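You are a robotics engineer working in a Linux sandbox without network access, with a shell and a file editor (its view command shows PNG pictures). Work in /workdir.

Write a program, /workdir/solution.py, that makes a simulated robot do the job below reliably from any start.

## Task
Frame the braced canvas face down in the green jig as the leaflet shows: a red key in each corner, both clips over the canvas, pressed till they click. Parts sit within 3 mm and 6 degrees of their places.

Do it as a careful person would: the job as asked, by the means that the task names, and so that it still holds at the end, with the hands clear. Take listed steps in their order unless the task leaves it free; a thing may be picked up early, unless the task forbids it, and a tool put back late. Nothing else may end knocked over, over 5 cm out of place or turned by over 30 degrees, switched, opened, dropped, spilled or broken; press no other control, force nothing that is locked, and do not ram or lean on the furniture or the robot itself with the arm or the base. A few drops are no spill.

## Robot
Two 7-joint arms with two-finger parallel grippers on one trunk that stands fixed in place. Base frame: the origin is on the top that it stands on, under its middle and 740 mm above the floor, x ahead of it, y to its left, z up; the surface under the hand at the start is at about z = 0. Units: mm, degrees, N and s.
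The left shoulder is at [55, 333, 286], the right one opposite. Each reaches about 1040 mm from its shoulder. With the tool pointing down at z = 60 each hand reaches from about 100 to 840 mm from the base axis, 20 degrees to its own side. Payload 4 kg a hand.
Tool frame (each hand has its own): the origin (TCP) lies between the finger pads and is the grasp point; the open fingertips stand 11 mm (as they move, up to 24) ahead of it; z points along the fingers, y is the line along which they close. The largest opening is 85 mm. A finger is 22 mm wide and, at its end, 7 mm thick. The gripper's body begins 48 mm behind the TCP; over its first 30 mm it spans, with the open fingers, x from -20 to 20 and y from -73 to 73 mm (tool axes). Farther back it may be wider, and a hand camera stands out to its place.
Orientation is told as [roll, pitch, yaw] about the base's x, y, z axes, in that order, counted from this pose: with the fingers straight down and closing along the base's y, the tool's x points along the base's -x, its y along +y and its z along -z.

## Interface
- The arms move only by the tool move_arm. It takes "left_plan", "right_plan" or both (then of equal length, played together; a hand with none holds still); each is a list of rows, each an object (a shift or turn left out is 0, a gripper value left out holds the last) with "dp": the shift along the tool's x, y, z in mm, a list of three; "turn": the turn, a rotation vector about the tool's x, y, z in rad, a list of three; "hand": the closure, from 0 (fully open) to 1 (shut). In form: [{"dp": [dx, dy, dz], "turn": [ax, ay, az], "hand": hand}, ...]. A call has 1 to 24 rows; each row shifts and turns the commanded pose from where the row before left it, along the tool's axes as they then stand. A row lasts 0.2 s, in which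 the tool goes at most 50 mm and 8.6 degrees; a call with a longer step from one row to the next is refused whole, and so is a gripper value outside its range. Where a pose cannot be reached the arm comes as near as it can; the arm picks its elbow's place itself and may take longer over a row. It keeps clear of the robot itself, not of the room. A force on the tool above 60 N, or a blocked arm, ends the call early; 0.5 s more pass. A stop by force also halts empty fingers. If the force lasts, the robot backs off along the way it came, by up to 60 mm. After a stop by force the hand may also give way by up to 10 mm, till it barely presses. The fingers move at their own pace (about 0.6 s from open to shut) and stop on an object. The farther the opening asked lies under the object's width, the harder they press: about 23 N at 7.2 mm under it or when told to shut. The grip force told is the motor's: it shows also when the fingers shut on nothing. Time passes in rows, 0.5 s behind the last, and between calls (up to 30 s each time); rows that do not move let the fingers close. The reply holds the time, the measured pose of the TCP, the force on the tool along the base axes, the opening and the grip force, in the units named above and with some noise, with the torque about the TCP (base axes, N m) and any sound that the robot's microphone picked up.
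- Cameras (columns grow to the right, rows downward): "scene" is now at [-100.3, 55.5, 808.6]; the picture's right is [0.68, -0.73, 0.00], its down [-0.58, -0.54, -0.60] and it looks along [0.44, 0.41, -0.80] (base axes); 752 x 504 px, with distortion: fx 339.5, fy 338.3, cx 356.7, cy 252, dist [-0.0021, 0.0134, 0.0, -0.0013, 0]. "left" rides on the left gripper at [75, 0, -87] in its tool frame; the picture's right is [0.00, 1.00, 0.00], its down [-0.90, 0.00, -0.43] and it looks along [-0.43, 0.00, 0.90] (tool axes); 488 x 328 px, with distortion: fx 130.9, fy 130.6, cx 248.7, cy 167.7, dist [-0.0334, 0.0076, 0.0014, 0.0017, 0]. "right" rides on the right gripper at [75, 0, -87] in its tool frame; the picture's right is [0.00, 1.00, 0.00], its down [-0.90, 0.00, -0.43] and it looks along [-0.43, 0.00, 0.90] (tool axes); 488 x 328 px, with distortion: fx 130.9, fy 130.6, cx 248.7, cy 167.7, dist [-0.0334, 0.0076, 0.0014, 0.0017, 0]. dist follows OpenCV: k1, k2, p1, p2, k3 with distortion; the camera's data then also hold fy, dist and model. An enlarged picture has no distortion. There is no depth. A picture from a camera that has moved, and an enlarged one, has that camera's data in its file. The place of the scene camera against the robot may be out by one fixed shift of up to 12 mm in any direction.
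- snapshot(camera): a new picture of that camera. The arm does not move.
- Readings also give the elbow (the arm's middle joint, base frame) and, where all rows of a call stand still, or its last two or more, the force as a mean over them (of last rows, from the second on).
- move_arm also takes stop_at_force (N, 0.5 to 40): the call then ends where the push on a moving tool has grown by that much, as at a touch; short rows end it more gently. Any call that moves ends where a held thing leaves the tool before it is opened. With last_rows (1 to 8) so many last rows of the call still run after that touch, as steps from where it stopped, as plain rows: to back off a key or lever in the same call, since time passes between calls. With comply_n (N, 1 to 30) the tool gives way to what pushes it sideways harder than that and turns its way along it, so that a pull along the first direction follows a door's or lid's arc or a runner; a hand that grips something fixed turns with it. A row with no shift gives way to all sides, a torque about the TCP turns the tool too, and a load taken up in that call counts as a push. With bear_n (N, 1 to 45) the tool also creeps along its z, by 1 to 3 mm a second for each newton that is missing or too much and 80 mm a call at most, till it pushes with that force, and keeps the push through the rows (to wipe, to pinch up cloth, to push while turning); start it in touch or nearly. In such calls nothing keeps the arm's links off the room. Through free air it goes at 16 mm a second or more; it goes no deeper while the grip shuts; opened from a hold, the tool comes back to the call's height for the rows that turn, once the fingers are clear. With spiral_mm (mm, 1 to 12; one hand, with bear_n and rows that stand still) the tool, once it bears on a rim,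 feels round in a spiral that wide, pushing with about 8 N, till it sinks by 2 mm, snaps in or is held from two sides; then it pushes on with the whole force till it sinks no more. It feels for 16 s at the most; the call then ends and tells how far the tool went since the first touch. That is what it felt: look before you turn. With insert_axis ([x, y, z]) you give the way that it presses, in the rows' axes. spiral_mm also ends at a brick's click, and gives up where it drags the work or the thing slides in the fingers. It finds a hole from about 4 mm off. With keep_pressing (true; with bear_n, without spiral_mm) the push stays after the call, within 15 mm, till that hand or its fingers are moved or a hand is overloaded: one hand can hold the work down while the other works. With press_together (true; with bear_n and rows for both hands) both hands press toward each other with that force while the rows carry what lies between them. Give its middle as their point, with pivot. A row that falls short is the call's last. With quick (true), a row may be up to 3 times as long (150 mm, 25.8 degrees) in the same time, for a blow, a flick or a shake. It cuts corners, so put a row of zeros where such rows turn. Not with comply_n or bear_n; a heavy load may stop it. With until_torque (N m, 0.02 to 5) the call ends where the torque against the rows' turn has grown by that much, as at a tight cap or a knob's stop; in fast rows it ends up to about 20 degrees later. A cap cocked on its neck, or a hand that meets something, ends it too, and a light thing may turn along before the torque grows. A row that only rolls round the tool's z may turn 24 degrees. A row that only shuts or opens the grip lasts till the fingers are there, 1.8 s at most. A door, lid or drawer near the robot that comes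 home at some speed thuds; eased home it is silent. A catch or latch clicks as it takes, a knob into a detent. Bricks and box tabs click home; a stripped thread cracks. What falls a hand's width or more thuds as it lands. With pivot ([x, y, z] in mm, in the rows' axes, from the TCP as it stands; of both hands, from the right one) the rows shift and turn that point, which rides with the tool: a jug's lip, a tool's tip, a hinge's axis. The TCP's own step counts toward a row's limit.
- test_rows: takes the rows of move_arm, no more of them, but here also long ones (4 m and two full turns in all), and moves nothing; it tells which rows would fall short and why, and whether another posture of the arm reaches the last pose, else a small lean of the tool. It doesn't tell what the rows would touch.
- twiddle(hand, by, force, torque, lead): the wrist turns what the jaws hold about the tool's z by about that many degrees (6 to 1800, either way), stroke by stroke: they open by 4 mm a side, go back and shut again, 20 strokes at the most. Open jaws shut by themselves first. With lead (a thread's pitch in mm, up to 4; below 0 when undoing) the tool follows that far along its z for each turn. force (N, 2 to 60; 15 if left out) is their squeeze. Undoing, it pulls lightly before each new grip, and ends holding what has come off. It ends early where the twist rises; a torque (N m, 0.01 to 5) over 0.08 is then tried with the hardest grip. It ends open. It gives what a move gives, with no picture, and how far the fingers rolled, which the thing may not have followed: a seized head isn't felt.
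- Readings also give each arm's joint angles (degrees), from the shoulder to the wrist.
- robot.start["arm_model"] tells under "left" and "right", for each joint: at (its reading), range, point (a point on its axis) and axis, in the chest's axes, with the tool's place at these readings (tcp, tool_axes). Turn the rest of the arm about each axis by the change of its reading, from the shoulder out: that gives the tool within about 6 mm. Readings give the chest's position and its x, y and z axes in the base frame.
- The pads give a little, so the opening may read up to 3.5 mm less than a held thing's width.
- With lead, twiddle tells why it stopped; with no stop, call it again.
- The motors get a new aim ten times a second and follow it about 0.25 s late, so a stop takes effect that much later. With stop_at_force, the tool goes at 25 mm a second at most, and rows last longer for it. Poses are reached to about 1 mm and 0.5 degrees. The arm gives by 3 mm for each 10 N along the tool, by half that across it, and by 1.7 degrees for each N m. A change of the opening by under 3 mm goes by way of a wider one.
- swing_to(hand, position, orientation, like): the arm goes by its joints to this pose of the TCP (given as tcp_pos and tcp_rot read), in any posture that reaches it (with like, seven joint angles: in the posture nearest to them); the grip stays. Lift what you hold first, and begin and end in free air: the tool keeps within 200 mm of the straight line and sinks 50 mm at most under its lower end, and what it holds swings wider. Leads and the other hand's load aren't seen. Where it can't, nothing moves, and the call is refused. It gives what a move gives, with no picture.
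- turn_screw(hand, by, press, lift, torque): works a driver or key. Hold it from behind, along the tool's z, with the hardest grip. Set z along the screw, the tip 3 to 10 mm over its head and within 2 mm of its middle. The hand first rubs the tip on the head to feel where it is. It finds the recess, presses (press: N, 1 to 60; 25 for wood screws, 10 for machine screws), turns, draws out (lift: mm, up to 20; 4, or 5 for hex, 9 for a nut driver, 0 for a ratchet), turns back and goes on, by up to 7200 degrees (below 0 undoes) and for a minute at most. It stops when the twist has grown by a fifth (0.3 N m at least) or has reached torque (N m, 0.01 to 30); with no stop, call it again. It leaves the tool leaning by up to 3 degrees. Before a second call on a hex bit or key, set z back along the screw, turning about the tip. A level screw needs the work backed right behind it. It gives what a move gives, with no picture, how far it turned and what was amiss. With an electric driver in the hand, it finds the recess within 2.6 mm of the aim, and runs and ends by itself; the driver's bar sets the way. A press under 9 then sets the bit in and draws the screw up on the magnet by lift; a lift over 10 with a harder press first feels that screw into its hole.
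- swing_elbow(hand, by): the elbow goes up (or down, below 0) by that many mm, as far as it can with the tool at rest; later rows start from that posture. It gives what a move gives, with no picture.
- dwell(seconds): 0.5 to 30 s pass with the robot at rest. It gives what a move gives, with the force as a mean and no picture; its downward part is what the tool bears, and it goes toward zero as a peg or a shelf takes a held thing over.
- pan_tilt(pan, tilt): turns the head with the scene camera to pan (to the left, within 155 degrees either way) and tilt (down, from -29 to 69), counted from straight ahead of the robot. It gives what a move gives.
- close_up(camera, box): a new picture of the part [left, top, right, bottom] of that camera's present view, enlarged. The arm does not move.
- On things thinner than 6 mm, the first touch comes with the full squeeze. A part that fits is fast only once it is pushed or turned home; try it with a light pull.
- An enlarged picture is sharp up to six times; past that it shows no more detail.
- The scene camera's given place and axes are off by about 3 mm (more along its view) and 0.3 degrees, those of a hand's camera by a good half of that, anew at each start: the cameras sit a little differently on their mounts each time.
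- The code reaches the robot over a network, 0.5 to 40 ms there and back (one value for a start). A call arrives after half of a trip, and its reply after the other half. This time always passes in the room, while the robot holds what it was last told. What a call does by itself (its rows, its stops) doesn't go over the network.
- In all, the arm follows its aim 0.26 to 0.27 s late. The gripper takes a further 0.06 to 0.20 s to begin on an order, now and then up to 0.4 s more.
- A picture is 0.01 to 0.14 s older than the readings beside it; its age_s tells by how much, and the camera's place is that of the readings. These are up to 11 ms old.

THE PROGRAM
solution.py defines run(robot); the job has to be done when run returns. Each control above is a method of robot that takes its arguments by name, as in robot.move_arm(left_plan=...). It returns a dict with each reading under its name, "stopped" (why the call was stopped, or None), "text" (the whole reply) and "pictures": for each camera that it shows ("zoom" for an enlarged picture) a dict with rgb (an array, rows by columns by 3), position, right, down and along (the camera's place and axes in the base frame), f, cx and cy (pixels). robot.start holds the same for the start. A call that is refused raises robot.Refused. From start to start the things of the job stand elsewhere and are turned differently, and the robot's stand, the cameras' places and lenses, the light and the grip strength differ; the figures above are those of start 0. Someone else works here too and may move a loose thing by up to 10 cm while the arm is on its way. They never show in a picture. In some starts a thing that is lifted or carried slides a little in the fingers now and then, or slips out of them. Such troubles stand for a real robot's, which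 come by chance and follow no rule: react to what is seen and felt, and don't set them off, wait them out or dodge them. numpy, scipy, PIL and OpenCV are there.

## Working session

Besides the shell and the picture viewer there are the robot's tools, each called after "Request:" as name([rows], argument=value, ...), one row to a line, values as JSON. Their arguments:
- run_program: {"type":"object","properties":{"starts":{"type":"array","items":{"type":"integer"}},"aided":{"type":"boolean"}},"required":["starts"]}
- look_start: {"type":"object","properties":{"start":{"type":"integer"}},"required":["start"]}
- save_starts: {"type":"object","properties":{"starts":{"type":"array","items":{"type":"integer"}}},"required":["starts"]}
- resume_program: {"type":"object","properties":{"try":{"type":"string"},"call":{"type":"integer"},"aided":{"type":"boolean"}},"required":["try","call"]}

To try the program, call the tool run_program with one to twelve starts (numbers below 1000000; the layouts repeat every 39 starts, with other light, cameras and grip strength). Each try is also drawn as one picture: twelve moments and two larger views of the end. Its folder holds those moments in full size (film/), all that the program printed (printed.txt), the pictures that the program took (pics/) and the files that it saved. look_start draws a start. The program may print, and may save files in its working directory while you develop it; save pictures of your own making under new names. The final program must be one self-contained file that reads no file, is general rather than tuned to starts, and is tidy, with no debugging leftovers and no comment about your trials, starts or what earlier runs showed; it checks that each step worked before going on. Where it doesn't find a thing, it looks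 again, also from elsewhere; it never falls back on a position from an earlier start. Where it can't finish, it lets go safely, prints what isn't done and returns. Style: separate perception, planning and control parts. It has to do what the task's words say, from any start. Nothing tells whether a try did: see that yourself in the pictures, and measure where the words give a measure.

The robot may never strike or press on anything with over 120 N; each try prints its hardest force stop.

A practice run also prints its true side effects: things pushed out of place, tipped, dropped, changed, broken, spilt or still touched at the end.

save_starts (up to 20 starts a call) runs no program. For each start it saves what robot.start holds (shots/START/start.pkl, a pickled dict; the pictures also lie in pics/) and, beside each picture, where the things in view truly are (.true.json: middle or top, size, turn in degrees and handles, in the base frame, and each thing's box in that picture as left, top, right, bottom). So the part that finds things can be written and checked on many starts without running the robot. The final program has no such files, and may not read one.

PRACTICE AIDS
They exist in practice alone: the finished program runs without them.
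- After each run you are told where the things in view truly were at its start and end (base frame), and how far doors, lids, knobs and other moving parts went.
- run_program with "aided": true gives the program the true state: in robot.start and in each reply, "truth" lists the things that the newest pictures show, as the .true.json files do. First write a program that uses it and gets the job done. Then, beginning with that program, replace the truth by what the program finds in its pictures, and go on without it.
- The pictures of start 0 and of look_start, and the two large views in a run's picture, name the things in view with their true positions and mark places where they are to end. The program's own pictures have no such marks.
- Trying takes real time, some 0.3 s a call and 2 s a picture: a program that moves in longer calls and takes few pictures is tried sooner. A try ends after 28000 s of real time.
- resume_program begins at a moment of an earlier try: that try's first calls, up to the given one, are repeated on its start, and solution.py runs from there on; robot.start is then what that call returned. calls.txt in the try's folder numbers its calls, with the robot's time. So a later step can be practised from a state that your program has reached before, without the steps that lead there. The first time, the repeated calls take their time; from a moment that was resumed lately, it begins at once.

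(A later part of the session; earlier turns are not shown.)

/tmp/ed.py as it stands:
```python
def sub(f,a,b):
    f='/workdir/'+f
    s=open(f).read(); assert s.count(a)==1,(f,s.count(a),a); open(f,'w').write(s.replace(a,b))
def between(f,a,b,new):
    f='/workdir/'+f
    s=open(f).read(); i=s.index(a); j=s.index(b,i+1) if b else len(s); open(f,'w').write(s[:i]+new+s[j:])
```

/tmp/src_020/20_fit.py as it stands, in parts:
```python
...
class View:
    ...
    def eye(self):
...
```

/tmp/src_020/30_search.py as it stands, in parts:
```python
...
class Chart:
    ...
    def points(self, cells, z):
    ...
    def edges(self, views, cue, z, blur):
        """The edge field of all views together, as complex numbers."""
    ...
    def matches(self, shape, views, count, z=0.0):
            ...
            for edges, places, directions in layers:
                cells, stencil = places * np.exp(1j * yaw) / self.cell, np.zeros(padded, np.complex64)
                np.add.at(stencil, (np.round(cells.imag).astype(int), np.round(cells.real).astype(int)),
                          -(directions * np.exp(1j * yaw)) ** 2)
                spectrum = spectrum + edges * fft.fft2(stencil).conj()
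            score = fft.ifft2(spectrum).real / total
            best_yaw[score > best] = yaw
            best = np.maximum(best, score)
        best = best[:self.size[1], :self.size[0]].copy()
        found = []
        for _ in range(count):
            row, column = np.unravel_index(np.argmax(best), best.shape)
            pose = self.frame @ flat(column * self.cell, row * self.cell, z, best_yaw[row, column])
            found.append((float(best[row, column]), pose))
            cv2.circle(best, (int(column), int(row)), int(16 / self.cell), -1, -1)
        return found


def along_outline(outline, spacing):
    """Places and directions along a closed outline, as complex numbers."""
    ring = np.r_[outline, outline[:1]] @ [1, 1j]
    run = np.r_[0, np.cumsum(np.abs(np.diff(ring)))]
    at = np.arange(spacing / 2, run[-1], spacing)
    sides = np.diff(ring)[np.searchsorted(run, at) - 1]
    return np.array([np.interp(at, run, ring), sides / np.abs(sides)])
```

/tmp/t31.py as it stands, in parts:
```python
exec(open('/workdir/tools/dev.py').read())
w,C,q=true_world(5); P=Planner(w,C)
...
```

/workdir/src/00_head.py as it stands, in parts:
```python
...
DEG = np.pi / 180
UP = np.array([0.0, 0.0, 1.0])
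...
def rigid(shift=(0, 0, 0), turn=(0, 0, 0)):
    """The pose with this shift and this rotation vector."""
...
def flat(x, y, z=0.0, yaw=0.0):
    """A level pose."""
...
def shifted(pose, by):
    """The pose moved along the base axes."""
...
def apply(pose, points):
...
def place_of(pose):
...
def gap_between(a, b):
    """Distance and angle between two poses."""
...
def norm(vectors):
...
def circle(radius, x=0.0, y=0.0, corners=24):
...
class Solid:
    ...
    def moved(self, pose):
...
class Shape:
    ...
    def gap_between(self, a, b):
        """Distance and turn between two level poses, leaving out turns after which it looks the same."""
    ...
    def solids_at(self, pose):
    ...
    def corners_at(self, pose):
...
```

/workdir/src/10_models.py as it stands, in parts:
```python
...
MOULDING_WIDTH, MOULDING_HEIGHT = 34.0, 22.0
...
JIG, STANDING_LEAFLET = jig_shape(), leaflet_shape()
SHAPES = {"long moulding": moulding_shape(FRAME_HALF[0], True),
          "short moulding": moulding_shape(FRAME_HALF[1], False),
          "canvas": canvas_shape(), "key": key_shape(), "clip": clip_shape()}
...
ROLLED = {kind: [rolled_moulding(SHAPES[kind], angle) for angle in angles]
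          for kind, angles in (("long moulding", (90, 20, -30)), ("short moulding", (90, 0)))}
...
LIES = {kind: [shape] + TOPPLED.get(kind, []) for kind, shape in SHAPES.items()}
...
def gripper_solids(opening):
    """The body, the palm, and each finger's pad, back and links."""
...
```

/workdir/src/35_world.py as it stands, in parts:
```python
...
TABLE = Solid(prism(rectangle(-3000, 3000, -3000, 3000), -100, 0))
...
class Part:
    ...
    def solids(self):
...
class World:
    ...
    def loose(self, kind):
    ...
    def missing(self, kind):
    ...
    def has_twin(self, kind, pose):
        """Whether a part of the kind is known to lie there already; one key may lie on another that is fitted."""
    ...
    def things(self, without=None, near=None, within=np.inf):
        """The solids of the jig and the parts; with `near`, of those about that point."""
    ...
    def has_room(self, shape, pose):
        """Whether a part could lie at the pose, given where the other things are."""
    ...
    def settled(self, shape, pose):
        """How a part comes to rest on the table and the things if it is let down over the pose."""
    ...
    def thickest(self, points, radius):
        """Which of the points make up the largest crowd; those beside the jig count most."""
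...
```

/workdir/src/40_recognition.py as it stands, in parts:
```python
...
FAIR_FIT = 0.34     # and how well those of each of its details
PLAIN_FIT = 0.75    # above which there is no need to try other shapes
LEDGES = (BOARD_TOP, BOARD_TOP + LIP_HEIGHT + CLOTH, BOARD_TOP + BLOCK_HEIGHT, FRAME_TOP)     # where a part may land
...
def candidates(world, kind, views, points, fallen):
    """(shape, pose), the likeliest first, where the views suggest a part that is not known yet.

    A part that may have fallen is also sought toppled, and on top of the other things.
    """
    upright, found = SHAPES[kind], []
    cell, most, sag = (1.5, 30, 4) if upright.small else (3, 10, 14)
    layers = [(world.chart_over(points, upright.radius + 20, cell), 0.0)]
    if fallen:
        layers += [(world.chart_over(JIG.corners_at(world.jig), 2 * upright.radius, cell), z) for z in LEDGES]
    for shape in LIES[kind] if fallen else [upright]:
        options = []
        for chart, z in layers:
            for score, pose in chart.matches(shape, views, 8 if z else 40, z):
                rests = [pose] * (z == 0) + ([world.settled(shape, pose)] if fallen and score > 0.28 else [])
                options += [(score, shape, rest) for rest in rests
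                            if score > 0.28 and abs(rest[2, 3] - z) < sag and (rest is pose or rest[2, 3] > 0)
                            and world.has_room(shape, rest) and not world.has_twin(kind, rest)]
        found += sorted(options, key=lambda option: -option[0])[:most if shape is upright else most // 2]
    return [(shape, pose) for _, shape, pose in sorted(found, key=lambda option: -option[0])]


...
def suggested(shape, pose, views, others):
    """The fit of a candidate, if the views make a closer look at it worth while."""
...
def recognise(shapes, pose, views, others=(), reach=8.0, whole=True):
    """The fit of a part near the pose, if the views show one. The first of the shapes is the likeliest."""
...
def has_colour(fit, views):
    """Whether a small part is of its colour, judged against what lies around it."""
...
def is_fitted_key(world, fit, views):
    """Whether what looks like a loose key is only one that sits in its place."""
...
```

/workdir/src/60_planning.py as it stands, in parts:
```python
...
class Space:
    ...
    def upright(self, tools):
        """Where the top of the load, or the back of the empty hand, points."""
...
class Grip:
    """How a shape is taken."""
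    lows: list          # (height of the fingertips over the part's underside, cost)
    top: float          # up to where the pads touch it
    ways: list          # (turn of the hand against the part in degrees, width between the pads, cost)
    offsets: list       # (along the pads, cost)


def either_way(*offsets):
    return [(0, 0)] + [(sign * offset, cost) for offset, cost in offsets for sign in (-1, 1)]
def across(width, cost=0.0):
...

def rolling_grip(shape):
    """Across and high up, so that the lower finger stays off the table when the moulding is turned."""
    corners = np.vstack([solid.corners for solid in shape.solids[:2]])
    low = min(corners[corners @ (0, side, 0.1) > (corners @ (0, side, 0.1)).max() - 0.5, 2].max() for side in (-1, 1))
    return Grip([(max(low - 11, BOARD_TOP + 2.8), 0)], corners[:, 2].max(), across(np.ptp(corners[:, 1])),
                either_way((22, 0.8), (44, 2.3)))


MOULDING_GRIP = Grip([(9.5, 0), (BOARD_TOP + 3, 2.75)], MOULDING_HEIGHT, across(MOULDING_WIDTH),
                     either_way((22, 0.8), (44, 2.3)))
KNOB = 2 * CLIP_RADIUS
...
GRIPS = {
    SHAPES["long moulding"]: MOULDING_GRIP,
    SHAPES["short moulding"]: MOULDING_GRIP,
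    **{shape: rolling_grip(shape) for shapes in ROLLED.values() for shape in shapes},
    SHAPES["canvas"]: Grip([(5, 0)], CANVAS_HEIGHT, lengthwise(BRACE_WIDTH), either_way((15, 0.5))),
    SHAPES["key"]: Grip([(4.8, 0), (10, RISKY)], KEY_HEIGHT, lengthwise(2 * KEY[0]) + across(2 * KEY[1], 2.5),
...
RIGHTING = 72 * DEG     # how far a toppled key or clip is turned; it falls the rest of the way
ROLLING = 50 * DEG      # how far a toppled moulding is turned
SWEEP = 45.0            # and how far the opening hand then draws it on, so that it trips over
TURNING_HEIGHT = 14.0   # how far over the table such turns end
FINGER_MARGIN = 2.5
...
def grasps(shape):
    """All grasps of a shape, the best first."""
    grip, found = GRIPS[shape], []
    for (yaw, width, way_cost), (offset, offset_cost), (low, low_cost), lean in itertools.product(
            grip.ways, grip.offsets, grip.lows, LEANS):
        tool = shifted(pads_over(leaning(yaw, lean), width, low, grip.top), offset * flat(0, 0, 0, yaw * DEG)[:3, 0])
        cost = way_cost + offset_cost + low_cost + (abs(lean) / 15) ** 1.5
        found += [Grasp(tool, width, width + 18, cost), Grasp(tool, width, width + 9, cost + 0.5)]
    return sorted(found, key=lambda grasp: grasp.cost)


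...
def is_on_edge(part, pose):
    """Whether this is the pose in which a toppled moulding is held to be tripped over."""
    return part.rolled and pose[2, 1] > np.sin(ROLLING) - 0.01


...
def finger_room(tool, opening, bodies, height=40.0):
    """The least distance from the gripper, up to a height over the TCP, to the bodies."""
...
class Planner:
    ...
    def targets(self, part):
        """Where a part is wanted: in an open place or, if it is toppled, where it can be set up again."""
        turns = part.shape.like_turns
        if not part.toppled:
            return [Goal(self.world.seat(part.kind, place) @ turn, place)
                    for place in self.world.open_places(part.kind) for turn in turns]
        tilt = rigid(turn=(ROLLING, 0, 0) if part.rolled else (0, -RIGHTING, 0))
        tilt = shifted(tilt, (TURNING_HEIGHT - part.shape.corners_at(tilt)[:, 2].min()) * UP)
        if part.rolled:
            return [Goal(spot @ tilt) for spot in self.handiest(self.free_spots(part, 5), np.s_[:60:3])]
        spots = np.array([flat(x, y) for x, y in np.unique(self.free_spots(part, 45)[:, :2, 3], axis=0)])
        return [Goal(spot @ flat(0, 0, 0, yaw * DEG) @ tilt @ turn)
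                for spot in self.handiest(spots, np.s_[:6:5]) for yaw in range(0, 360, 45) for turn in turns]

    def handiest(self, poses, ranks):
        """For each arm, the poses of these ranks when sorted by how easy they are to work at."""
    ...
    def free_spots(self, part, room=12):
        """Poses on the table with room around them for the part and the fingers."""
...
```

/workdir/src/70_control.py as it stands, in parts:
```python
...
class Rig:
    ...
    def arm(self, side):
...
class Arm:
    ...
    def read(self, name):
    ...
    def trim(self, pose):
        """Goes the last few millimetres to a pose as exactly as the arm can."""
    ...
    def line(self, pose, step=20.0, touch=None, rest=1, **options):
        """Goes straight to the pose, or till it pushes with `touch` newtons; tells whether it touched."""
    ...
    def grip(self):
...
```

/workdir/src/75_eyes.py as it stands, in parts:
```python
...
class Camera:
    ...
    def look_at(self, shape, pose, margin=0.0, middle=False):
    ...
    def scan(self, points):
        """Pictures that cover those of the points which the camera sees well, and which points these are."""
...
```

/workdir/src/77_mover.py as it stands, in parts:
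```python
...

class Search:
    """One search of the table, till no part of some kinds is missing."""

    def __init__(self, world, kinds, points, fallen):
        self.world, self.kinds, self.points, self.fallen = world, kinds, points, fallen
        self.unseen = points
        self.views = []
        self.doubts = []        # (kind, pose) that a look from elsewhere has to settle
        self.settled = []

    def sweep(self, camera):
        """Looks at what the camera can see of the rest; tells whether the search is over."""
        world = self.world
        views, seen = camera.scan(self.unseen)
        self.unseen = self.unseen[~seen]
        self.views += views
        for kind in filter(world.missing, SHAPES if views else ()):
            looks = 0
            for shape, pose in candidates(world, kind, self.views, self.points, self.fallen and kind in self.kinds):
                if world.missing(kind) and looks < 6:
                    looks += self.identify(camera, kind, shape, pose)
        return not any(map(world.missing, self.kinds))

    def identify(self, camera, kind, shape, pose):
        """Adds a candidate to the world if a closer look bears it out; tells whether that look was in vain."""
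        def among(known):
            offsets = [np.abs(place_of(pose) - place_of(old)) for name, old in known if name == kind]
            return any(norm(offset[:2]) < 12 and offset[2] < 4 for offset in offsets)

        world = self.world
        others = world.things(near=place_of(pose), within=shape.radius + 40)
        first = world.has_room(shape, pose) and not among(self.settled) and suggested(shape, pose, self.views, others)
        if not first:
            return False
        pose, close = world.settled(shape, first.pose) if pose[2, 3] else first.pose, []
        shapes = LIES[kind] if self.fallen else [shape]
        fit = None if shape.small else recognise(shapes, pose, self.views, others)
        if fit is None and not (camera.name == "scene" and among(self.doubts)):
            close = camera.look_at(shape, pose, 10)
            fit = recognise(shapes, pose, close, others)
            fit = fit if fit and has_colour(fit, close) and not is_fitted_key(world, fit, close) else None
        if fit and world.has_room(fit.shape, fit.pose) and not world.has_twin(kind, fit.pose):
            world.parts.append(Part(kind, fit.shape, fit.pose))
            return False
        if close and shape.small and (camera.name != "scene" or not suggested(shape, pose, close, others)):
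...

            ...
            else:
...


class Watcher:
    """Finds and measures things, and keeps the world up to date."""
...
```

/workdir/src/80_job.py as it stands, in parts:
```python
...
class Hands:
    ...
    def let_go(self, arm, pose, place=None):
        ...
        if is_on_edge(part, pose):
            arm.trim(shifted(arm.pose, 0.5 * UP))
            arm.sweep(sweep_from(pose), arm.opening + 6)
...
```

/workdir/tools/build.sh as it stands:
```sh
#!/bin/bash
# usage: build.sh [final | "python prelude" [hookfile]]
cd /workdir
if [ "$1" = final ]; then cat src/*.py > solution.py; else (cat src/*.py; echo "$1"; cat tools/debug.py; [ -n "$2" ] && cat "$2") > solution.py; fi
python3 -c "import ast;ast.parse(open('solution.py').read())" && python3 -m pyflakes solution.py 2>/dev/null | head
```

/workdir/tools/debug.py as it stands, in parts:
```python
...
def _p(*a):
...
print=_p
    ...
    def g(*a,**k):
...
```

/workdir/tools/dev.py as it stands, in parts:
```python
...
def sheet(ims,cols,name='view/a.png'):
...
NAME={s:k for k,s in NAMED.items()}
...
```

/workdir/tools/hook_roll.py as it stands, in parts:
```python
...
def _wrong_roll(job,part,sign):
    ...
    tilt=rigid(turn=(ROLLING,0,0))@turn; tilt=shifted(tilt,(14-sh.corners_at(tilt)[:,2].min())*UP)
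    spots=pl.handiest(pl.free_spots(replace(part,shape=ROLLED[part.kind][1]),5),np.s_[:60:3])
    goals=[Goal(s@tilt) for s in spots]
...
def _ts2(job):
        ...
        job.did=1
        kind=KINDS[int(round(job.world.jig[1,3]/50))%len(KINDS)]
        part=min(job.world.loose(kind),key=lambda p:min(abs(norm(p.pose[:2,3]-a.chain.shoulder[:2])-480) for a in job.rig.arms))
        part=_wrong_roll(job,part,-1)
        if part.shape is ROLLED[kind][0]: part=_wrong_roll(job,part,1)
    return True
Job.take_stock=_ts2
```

```bash
cd /workdir; cat > /tmp/e1.py <<'E'
exec(open('/tmp/ed.py').read())
between('src/30_search.py','''        best = best[:self.size[1], :self.size[0]].copy()''','''def along_outline''','''        return self.peaks(best[:self.size[1], :self.size[0]].copy(), best_yaw, radius, count, z)

    def peaks(self, scores, yaws, radius, count, z):
        """(score, pose) of the best cells. Each one lowers those in line with it, which share its long edges."""
        found = []
        for _ in range(count):
            row, column = np.unravel_index(np.argmax(scores), scores.shape)
            pose = flat(column * self.cell, row * self.cell, z, yaws[row, column])
            found.append((float(scores[row, column]), self.frame @ pose))
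            ends = (apply(pose, [(-radius, 0, 0), (radius, 0, 0)])[:, :2] / self.cell).astype(int).tolist()
            scores[cv2.line(np.zeros(scores.shape, np.uint8), *ends, 1, int(24 / self.cell)) > 0] *= 0.8
            cv2.circle(scores, (int(column), int(row)), int(16 / self.cell), -1, -1)
        return found


''')
between('src/77_mover.py','class Search:','class Watcher:','''class Search:
    """One search of the table, till no part of some kinds is missing."""

    def __init__(self, world, kinds, points, fallen):
        self.world, self.kinds, self.points, self.fallen = world, kinds, points, fallen
        self.unseen = points
        self.views = {}         # of each camera; those of two cameras do not agree well enough to be used together
        self.doubts = []        # (kind, fit) that a look from elsewhere has to settle
        self.settled = []

    def sweep(self, camera):
        """Looks at what the camera can see of the rest; tells whether the search is over."""
        world = self.world
        fresh, seen = camera.scan(self.unseen)
        points, self.unseen = self.unseen[seen], self.unseen[~seen]
        views = self.views[camera] = self.views.get(camera, []) + fresh
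        for kind in filter(world.missing, SHAPES if fresh else ()):
            tried, looks = [], 0
            for shape, pose in candidates(world, kind, views, points, self.fallen and kind in self.kinds):
                if not world.missing(kind) or looks == 6:
                    break
                if world.has_room(shape, pose) and not is_among(kind, pose, self.settled):
                    fit = suggested(shape, pose, views, world.things(near=place_of(pose), within=shape.radius + 40))
                    if fit and not is_among(shape, fit.pose, tried):
                        tried.append((shape, fit))
                        looks += self.identify(camera, kind, fit)
        return not any(map(world.missing, self.kinds))

    def identify(self, camera, kind, first):
        """Adds a candidate to the world if a closer look bears it out; tells whether that look was in vain."""
        world, shape, close = self.world, first.shape, []
        pose = world.settled(shape, first.pose) if first.pose[2, 3] else first.pose
        others = world.things(near=place_of(pose), within=shape.radius + 40)
        shapes = LIES[kind] if self.fallen else [shape]
        doubted = is_among(kind, pose, self.doubts)
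        fit = None if shape.small else recognise(shapes, pose, self.views[camera], others)
        if fit is None and not (camera.name == "scene" and doubted):
            close = camera.look_at(shape, pose, 10)
            fit = recognise(shapes, pose, close, others)
            fit = fit if fit and has_colour(fit, close) and not is_fitted_key(world, fit, close) else None
        if fit and world.has_room(fit.shape, fit.pose) and not world.has_twin(kind, fit.pose):
            world.parts.append(Part(kind, fit.shape, fit.pose))
            return False
        if close and shape.small and (camera.name != "scene" or not suggested(shape, pose, close, others)):
            self.settled.append((kind, first))
        elif not doubted and (close or not shape.small):
            self.doubts.append((kind, first))
        return bool(close)

    def spots(self):
        """Crowds of points for a hand's camera to look at: likely finds, then doubts and what is unseen in turn."""
        visited = []
        for turn in itertools.count():
            doubts = [(kind, fit) for kind, fit in self.doubts if self.world.missing(kind)
                      and self.world.has_room(fit.shape, fit.pose) and not is_among(kind, fit.pose, visited)]
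            kind, fit = max(doubts, key=lambda doubt: doubt[1].score, default=(None, None))
            if fit and (fit.score > LIKELY_FIT or turn % 2 or not len(self.unseen)):
                visited.append((kind, fit))
                details = apply(fit.pose, [point for point, _ in fit.shape.details])
                self.unseen = np.vstack([self.unseen, self.points[cdist(self.points, details).min(1) < 60]])
                yield details
            elif not len(self.unseen):
                return
            else:
                crowd = self.unseen[self.world.thickest(self.unseen, 130)]
                yield crowd
                left = cdist(self.unseen, crowd).min(1) == 0
                if left.sum() > 0.8 * len(crowd):
                    self.unseen = self.unseen[~left]


def is_among(name, pose, known):
    """Whether one of the known (name, fit) lies at about this pose."""
    offsets = [np.abs(place_of(pose) - place_of(fit.pose)) for other, fit in known if other == name]
    return any(norm(offset[:2]) < 12 and offset[2] < 4 for offset in offsets)


''')
sub('src/40_recognition.py','''PLAIN_FIT = 0.75    # above''','''LIKELY_FIT = 0.65   # above which a candidate is looked at before anything else
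PLAIN_FIT = 0.75    # above''')
sub('src/40_recognition.py','''    if fallen:
        layers +=''','''    if fallen and norm(points - place_of(world.jig)).min() < JIG.radius + upright.radius:
        layers +=''')
E
python3 /tmp/e1.py; sed -n 60,84p src/30_search.py
```

```text
            for edges, places, directions in layers:
                cells, stencil = places * np.exp(1j * yaw) / self.cell, np.zeros(padded, np.complex64)
                np.add.at(stencil, (np.round(cells.imag).astype(int), np.round(cells.real).astype(int)),
                          -(directions * np.exp(1j * yaw)) ** 2)
                spectrum = spectrum + edges * fft.fft2(stencil).conj()
            score = fft.ifft2(spectrum).real / total
            best_yaw[score > best] = yaw
            best = np.maximum(best, score)
        return self.peaks(best[:self.size[1], :self.size[0]].copy(), best_yaw, radius, count, z)

    def peaks(self, scores, yaws, radius, count, z):
        """(score, pose) of the best cells. Each one lowers those in line with it, which share its long edges."""
        found = []
        for _ in range(count):
            row, column = np.unravel_index(np.argmax(scores), scores.shape)
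            pose = flat(column * self.cell, row * self.cell, z, yaws[row, column])
            found.append((float(scores[row, column]), self.frame @ pose))
            ends = (apply(pose, [(-radius, 0, 0), (radius, 0, 0)])[:, :2] / self.cell).astype(int).tolist()
            scores[cv2.line(np.zeros(scores.shape, np.uint8), *ends, 1, int(24 / self.cell)) > 0] *= 0.8
            cv2.circle(scores, (int(column), int(row)), int(16 / self.cell), -1, -1)
        return found


def along_outline(outline, spacing):
    """Places and directions along a closed outline, as complex numbers."""
```

```bash
cd /workdir; cat > /tmp/e2.py <<'E'
exec(open('/tmp/ed.py').read())
between('src/77_mover.py','def is_among','class Watcher:','''def is_among(name, pose, known):
    """Whether one of the known (name, fit) lies at about this pose."""
    def is_like(fit):
        offset = place_of(pose) - place_of(fit.pose)
        return (norm(offset[:2]) < 12 and abs(offset[2]) < 4
                and (fit.shape.small or fit.shape.gap_between(pose, fit.pose)[1] < 15 * DEG))
    return any(is_like(fit) for other, fit in known if other == name)


''')
f='src/60_planning.py'
sub(f,'''    offsets: list       # (along the pads, cost)
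''','''    offsets: list       # (along the pads, cost)
    tilt: float = 0.0   # of the hand toward the part's +y; the other measures are tilted with it
    middle: float = 0.0     # where between the pads is, along y
''')
between(f,'def rolling_grip','MOULDING_GRIP =','''def rolling_grip(shape, tilt, depth):
    """Across, and only `depth` down the -y side, so that that finger stays off the table when the part is turned."""
    corners = apply(rigid(turn=(tilt, 0, 0)), np.vstack([solid.corners for solid in shape.solids[:2]]))
    _, y, z = corners.T
    low = min(z[side * y > (side * y).max() - 0.5].max() for side in (-1, 1)) - depth
    return Grip([(low, 0)], z.max(), across(np.ptp(y)), either_way((22, 0.8), (44, 2.3)), tilt, (y.min() + y.max()) / 2)


''')
sub(f,'''    **{shape: rolling_grip(shape) for shapes in ROLLED.values() for shape in shapes},
''','''    **{shape: rolling_grip(shape, tilt * DEG, depth) for shape, (tilt, depth) in zip(
        ROLLED["long moulding"] + ROLLED["short moulding"], ((0, 11), (0, 7), (0, 7), (0, 11), (15, 5.5)))},
''')
sub(f,'ROLLING = 50 * DEG      # how far a toppled moulding is turned','ROLLING = 47 * DEG      # how far from upright the hand turns a toppled moulding')
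sub(f,'''        cost = way_cost + offset_cost''','''        tool = rigid(turn=(-grip.tilt, 0, 0)) @ shifted(tool, (0, grip.middle, 0))
        cost = way_cost + offset_cost''')
sub(f,'''(ROLLING, 0, 0) if part.rolled''','''(ROLLING + GRIPS[part.shape].tilt, 0, 0) if part.rolled''')
sub('src/80_job.py','arm.trim(shifted(arm.pose, 0.5 * UP))','arm.trim(arm.pose)')
E
python3 /tmp/e2.py; cat /tmp/t31.py; cat > /tmp/t43.py <<'E'
exec(open('/workdir/tools/dev.py').read())
ims=[]
for kind in ROLLED:
  for sh in ROLLED[kind]:
    G=GRIPS[sh]; g=grasps(sh)[0]
    tilt=rigid(turn=(ROLLING+G.tilt,0,0)); tilt=shifted(tilt,-sh.corners_at(tilt)[:,2].min()*UP)
    print(NAME[sh],'w %.1f low %.1f mid %.1f'%(g.width,G.lows[0][0],G.middle),'room pick',[round(finger_room(g.tool,g.width+o,[TABLE]),1) for o in (18,9)],'own',[round(finger_room(g.tool,g.width+o,sh.solids),1) for o in (18,9)],'end',[round(finger_room(tilt@g.tool,g.width+o,[TABLE],200),1) for o in (0,6)])
    for P,op in ((np.eye(4),g.width+9),(tilt,g.width)):
        im=np.full((420,360,3),255,np.uint8)
        def draw(s,c):
            p=s.corners[:,1:]; p=p[ConvexHull(p).vertices]; cv2.polylines(im,[np.c_[220+2.4*p[:,0],400-2.4*p[:,1]].astype(np.int32)],True,c,1)
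        for s in sh.solids_at(P): draw(s,(0,120,200))
        for s in gripper_solids(op): draw(s.moved(P@g.tool),(0,0,0))
        cv2.line(im,(0,400),(360,400),(0,150,0),1); cv2.putText(im,NAME[sh],(5,15),0,.5,(0,0,255)); ims.append(im)
sheet(ims[::2]+ims[1::2],5)
E
timeout 200 python3 /tmp/t43.py
```

```text
exec(open('/workdir/tools/dev.py').read())
w,C,q=true_world(5); P=Planner(w,C)
for s in C: q[s]=P.rest(s)
for kind,pose in (('short moulding',flat(279.7,128.5,0,-178.9*DEG)),('long moulding',None)):
  for sh in ROLLED[kind]:
    part=w.loose(kind)[0]; old=part.shape,part.pose; part.shape=sh
    if pose is not None: part.pose=pose
    for _ in range(2):
        t=time.time(); st={s:(q[s],0) for s in C}; tr=P.transfer([part],st)
        print(NAME[sh],tr and (tr.side,tr.grasp.width,tr.grasp.cost,tr.goal.pose[:3,3]),'%.1f'%(time.time()-t))
        print('   low',GRIPS[sh].lows, 'lean',np.degrees(np.arcsin(tr.grasp.tool[2,0])), 'tips at touch-down',apply(tr.goal.pose@tr.grasp.tool,gripper_skin(round(tr.grasp.width)))[:,2].min()-14)
        if tr.goal.pose[2,3]>0: break
        part.pose=tr.goal.pose
    part.shape,part.pose=old
long moulding1 w 22.0 low 23.0 mid -0.0 room pick [np.float64(24.7), np.float64(23.7)] own [np.float64(2.9), np.float64(1.9)] end [np.float64(9.5), np.float64(7.6)]
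long moulding2 w 40.8 low 14.3 mid -2.7 room pick [np.float64(17.6), np.float64(15.7)] own [np.float64(7.4), np.float64(4.0)] end [np.float64(-2.4), np.float64(-3.9)]
long moulding3 w 46.5 low 8.9 mid -0.0 room pick [np.float64(12.8), np.float64(10.6)] own [np.float64(6.9), np.float64(4.2)] end [np.float64(-10.4), np.float64(-11.8)]
short moulding1 w 22.0 low 23.0 mid -0.0 room pick [np.float64(24.7), np.float64(23.7)] own [np.float64(9.0), np.float64(4.5)] end [np.float64(9.5), np.float64(7.6)]
short moulding2 w 41.3 low 10.4 mid -4.9 room pick [np.float64(5.2), np.float64(4.5)] own [np.float64(8.1), np.float64(4.6)] end [np.float64(0.4), np.float64(-1.2)]
```

View /workdir/view/a.png

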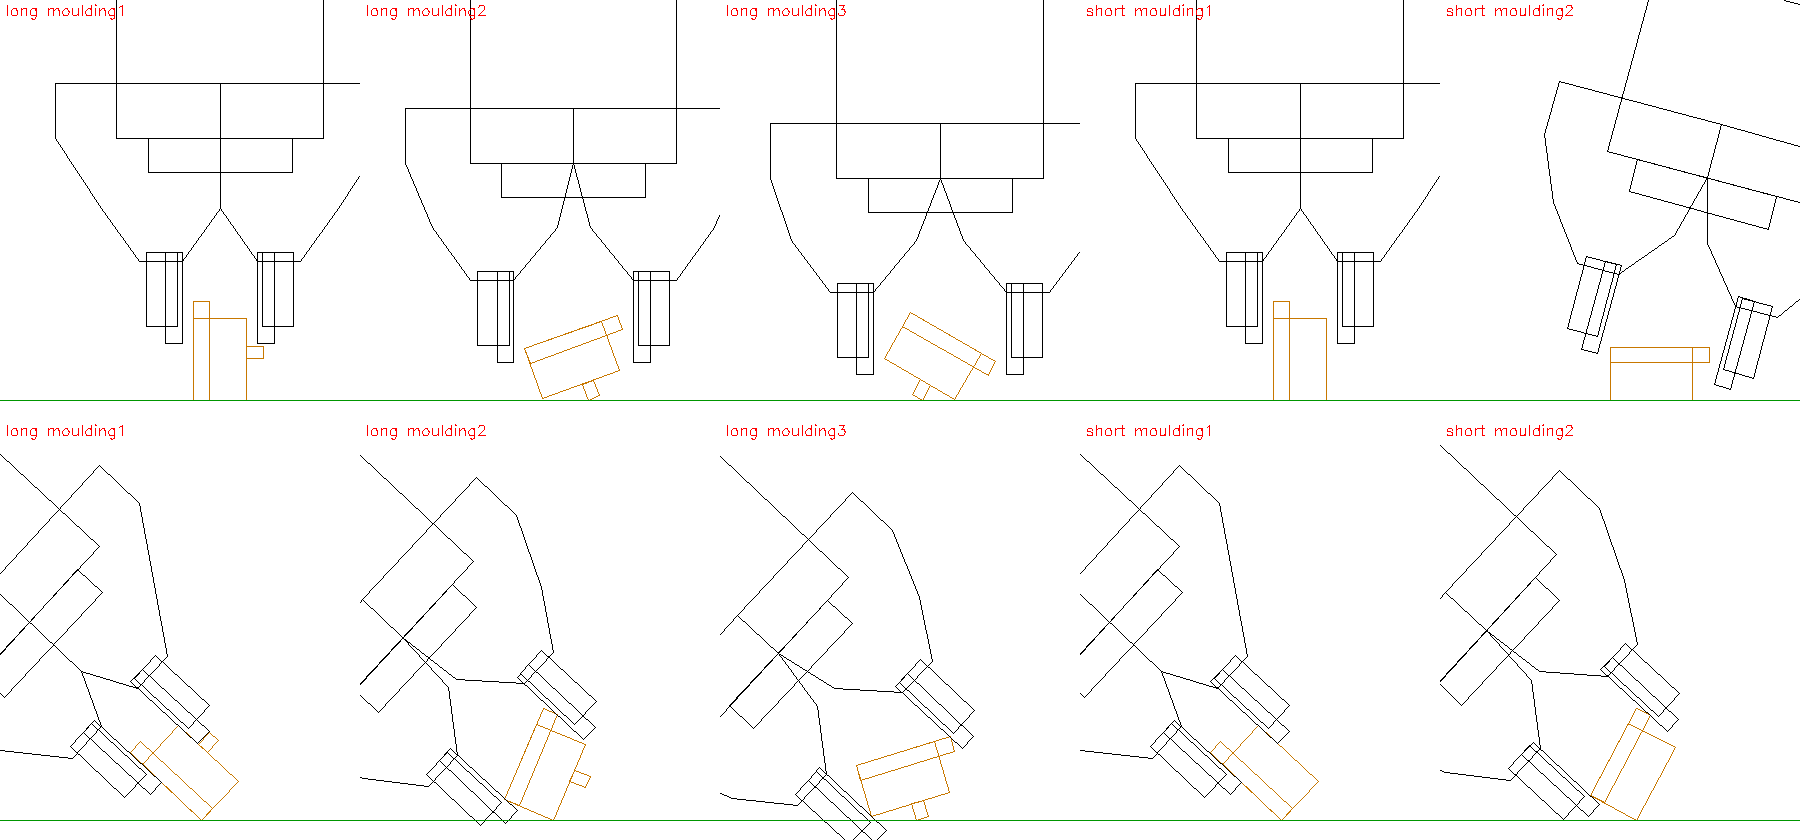

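```bash
cd /workdir; cat > /tmp/e3.py <<'E'
exec(open('/tmp/ed.py').read())
f='src/60_planning.py'
sub(f,'''    tilt: float = 0.0   # of the hand toward the part's +y; the other measures are tilted with it
    middle: float = 0.0     # where between the pads is, along y
''','''    tilt: float = 0.0   # of the hand toward the part's +y, in degrees; the other measures are tilted with it
    aside: float = 0.0  # of the hand along that y
    roll: float = 0.0   # how far a toppled moulding is then turned toward its -y side, in degrees
''')
between(f,'def rolling_grip','MOULDING_GRIP =','''def rolling_grip(shape, tilt, depth, roll):
    """Across, and only `depth` down the sides, so that the lower finger stays off the table when the hand turns."""
    _, y, z = apply(rigid(turn=(tilt * DEG, 0, 0)), np.vstack([solid.corners for solid in shape.solids[:2]])).T
    low = min(z[side * y > (side * y).max() - 0.5].max() for side in (-1, 1)) - depth
    return Grip([(low, 0)], z.max(), across(np.ptp(y)), ALONG_MOULDING, tilt, (y.min() + y.max()) / 2, roll)


ALONG_MOULDING = either_way((22, 0.8), (44, 2.3))
''')
sub(f,'''across(MOULDING_WIDTH),
                     either_way((22, 0.8), (44, 2.3)))''','''across(MOULDING_WIDTH), ALONG_MOULDING)''')
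between(f,'''    **{shape: rolling_grip''','''    SHAPES["canvas"]: Grip''','''    **{shape: rolling_grip(shape, *way) for shape, way in zip(
        ROLLED["long moulding"] + ROLLED["short moulding"],
        ((0, 11, 50), (0, 5.5, 43), (30, 6.5, 50), (0, 11, 50), (15, 5.5, 61)))},
''')
between(f,'ROLLING = 47','TURNING_HEIGHT','''SWEEP = 45.0            # how far the opening hand draws a rolled moulding on, so that it trips over
''')
sub(f,'''rigid(turn=(-grip.tilt, 0, 0)) @ shifted(tool, (0, grip.middle, 0))''','''rigid(turn=(-grip.tilt * DEG, 0, 0)) @ shifted(tool, (0, grip.aside, 0))''')
sub(f,'''(ROLLING + GRIPS[part.shape].tilt, 0, 0)''','''(GRIPS[part.shape].roll * DEG, 0, 0)''')
sub(f,'pose[2, 1] > np.sin(ROLLING) - 0.01','pose[2, 1] > 0.6')
E
python3 /tmp/e3.py; sed -i 's/ROLLING+G.tilt/G.roll*DEG/; s/G.middle/G.aside/' /tmp/t43.py; timeout 200 python3 /tmp/t43.py | sed 's/np.float64//g'; timeout 300 python3 /tmp/t31.py; grep -n ROLLING src/* tools/*.py
```

```text
long moulding1 w 22.0 low 23.0 mid -0.0 room pick [(24.7), (23.7)] own [(2.9), (1.9)] end [(7.8), (5.8)]
long moulding2 w 40.8 low 15.8 mid -2.7 room pick [(19.1), (17.2)] own [(7.9), (3.8)] end [(0.9), (-0.5)]
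long moulding3 w 41.0 low 18.9 mid -8.3 room pick [(5.2), (5.8)] own [(9.0), (4.5)] end [(12.8), (12.6)]
short moulding1 w 22.0 low 23.0 mid -0.0 room pick [(24.7), (23.7)] own [(9.0), (4.5)] end [(7.8), (5.8)]
short moulding2 w 41.3 low 10.4 mid -4.9 room pick [(5.2), (4.5)] own [(8.1), (4.6)] end [(0.9), (-0.6)]
short moulding1 ('left', np.float64(22.00000000000003), 0.0, array([600.  , 520.  ,  22.43])) 6.9
   low [(np.float64(23.0), 0)] lean 0.0 tips at touch-down 7.792961643811509
short moulding2 ('left', np.float64(41.28528267101819), 0.0, array([600.  , 560.  ,  31.93])) 8.5
   low [(np.float64(10.444577753757846), 0)] lean 0.0 tips at touch-down 0.9920557216928785
long moulding1 ('left', np.float64(22.000000000000036), 0.7155417527999328, array([480.  , 480.  ,  22.43])) 17.9
   low [(np.float64(23.0), 0)] lean -12.0 tips at touch-down 8.095565659679792
long moulding2 ('left', np.float64(40.7505283838391), 0.5, array([480.  , 760.  ,  24.14])) 16.9
   low [(np.float64(15.765733494592155), 0)] lean 0.0 tips at touch-down 0.7955493686823942
long moulding3 ('left', np.float64(41.0), 0.0, array([600.  , 680.  ,  21.28])) 16.3
   low [(np.float64(18.866025403784448), 0)] lean 3.5083546492674376e-15 tips at touch-down 12.763590456204064
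tools/hook_roll.py:8:    tilt=rigid(turn=(ROLLING,0,0))@turn; tilt=shifted(tilt,(14-sh.corners_at(tilt)[:,2].min())*UP)
```

```bash
cd /workdir; python3 - <<'E'
s=open('tools/hook_roll.py').read()
s=s.replace("rigid(turn=(ROLLING,0,0))","rigid(turn=(50*DEG,0,0))")
s=s.replace("kind=KINDS[int(round(job.world.jig[1,3]/50))%len(KINDS)]","kind=KINDS[int(np.sum(job.rig.robot.start['pictures']['scene']['rgb'],dtype=np.int64))%len(KINDS)]\n        if not job.world.loose(kind): return True")
s=s.replace("""        part=_wrong_roll(job,part,-1)
        if part.shape is ROLLED[kind][0]: part=_wrong_roll(job,part,1)
""","""        try:
            part=_wrong_roll(job,part,-1)
            if part.shape is ROLLED[kind][0]: part=_wrong_roll(job,part,1)
        except (AttributeError,IndexError,ValueError) as e: _p('hook failed',repr(e))
""")
s=s.replace("spots=pl.handiest(pl.free_spots(replace(part,shape=ROLLED[part.kind][1]),5),np.s_[:60:3])","spots=pl.handiest(pl.free_spots(replace(part,shape=ROLLED[part.kind][1]),5),np.s_[:120:3])")
open('tools/hook_roll.py','w').write(s)
E
tools/build.sh "LIMIT=1100; STOP_AFTER='key'; KINDS=['long moulding','short moulding']" tools/hook_roll.py
```

```text
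(no output)
```

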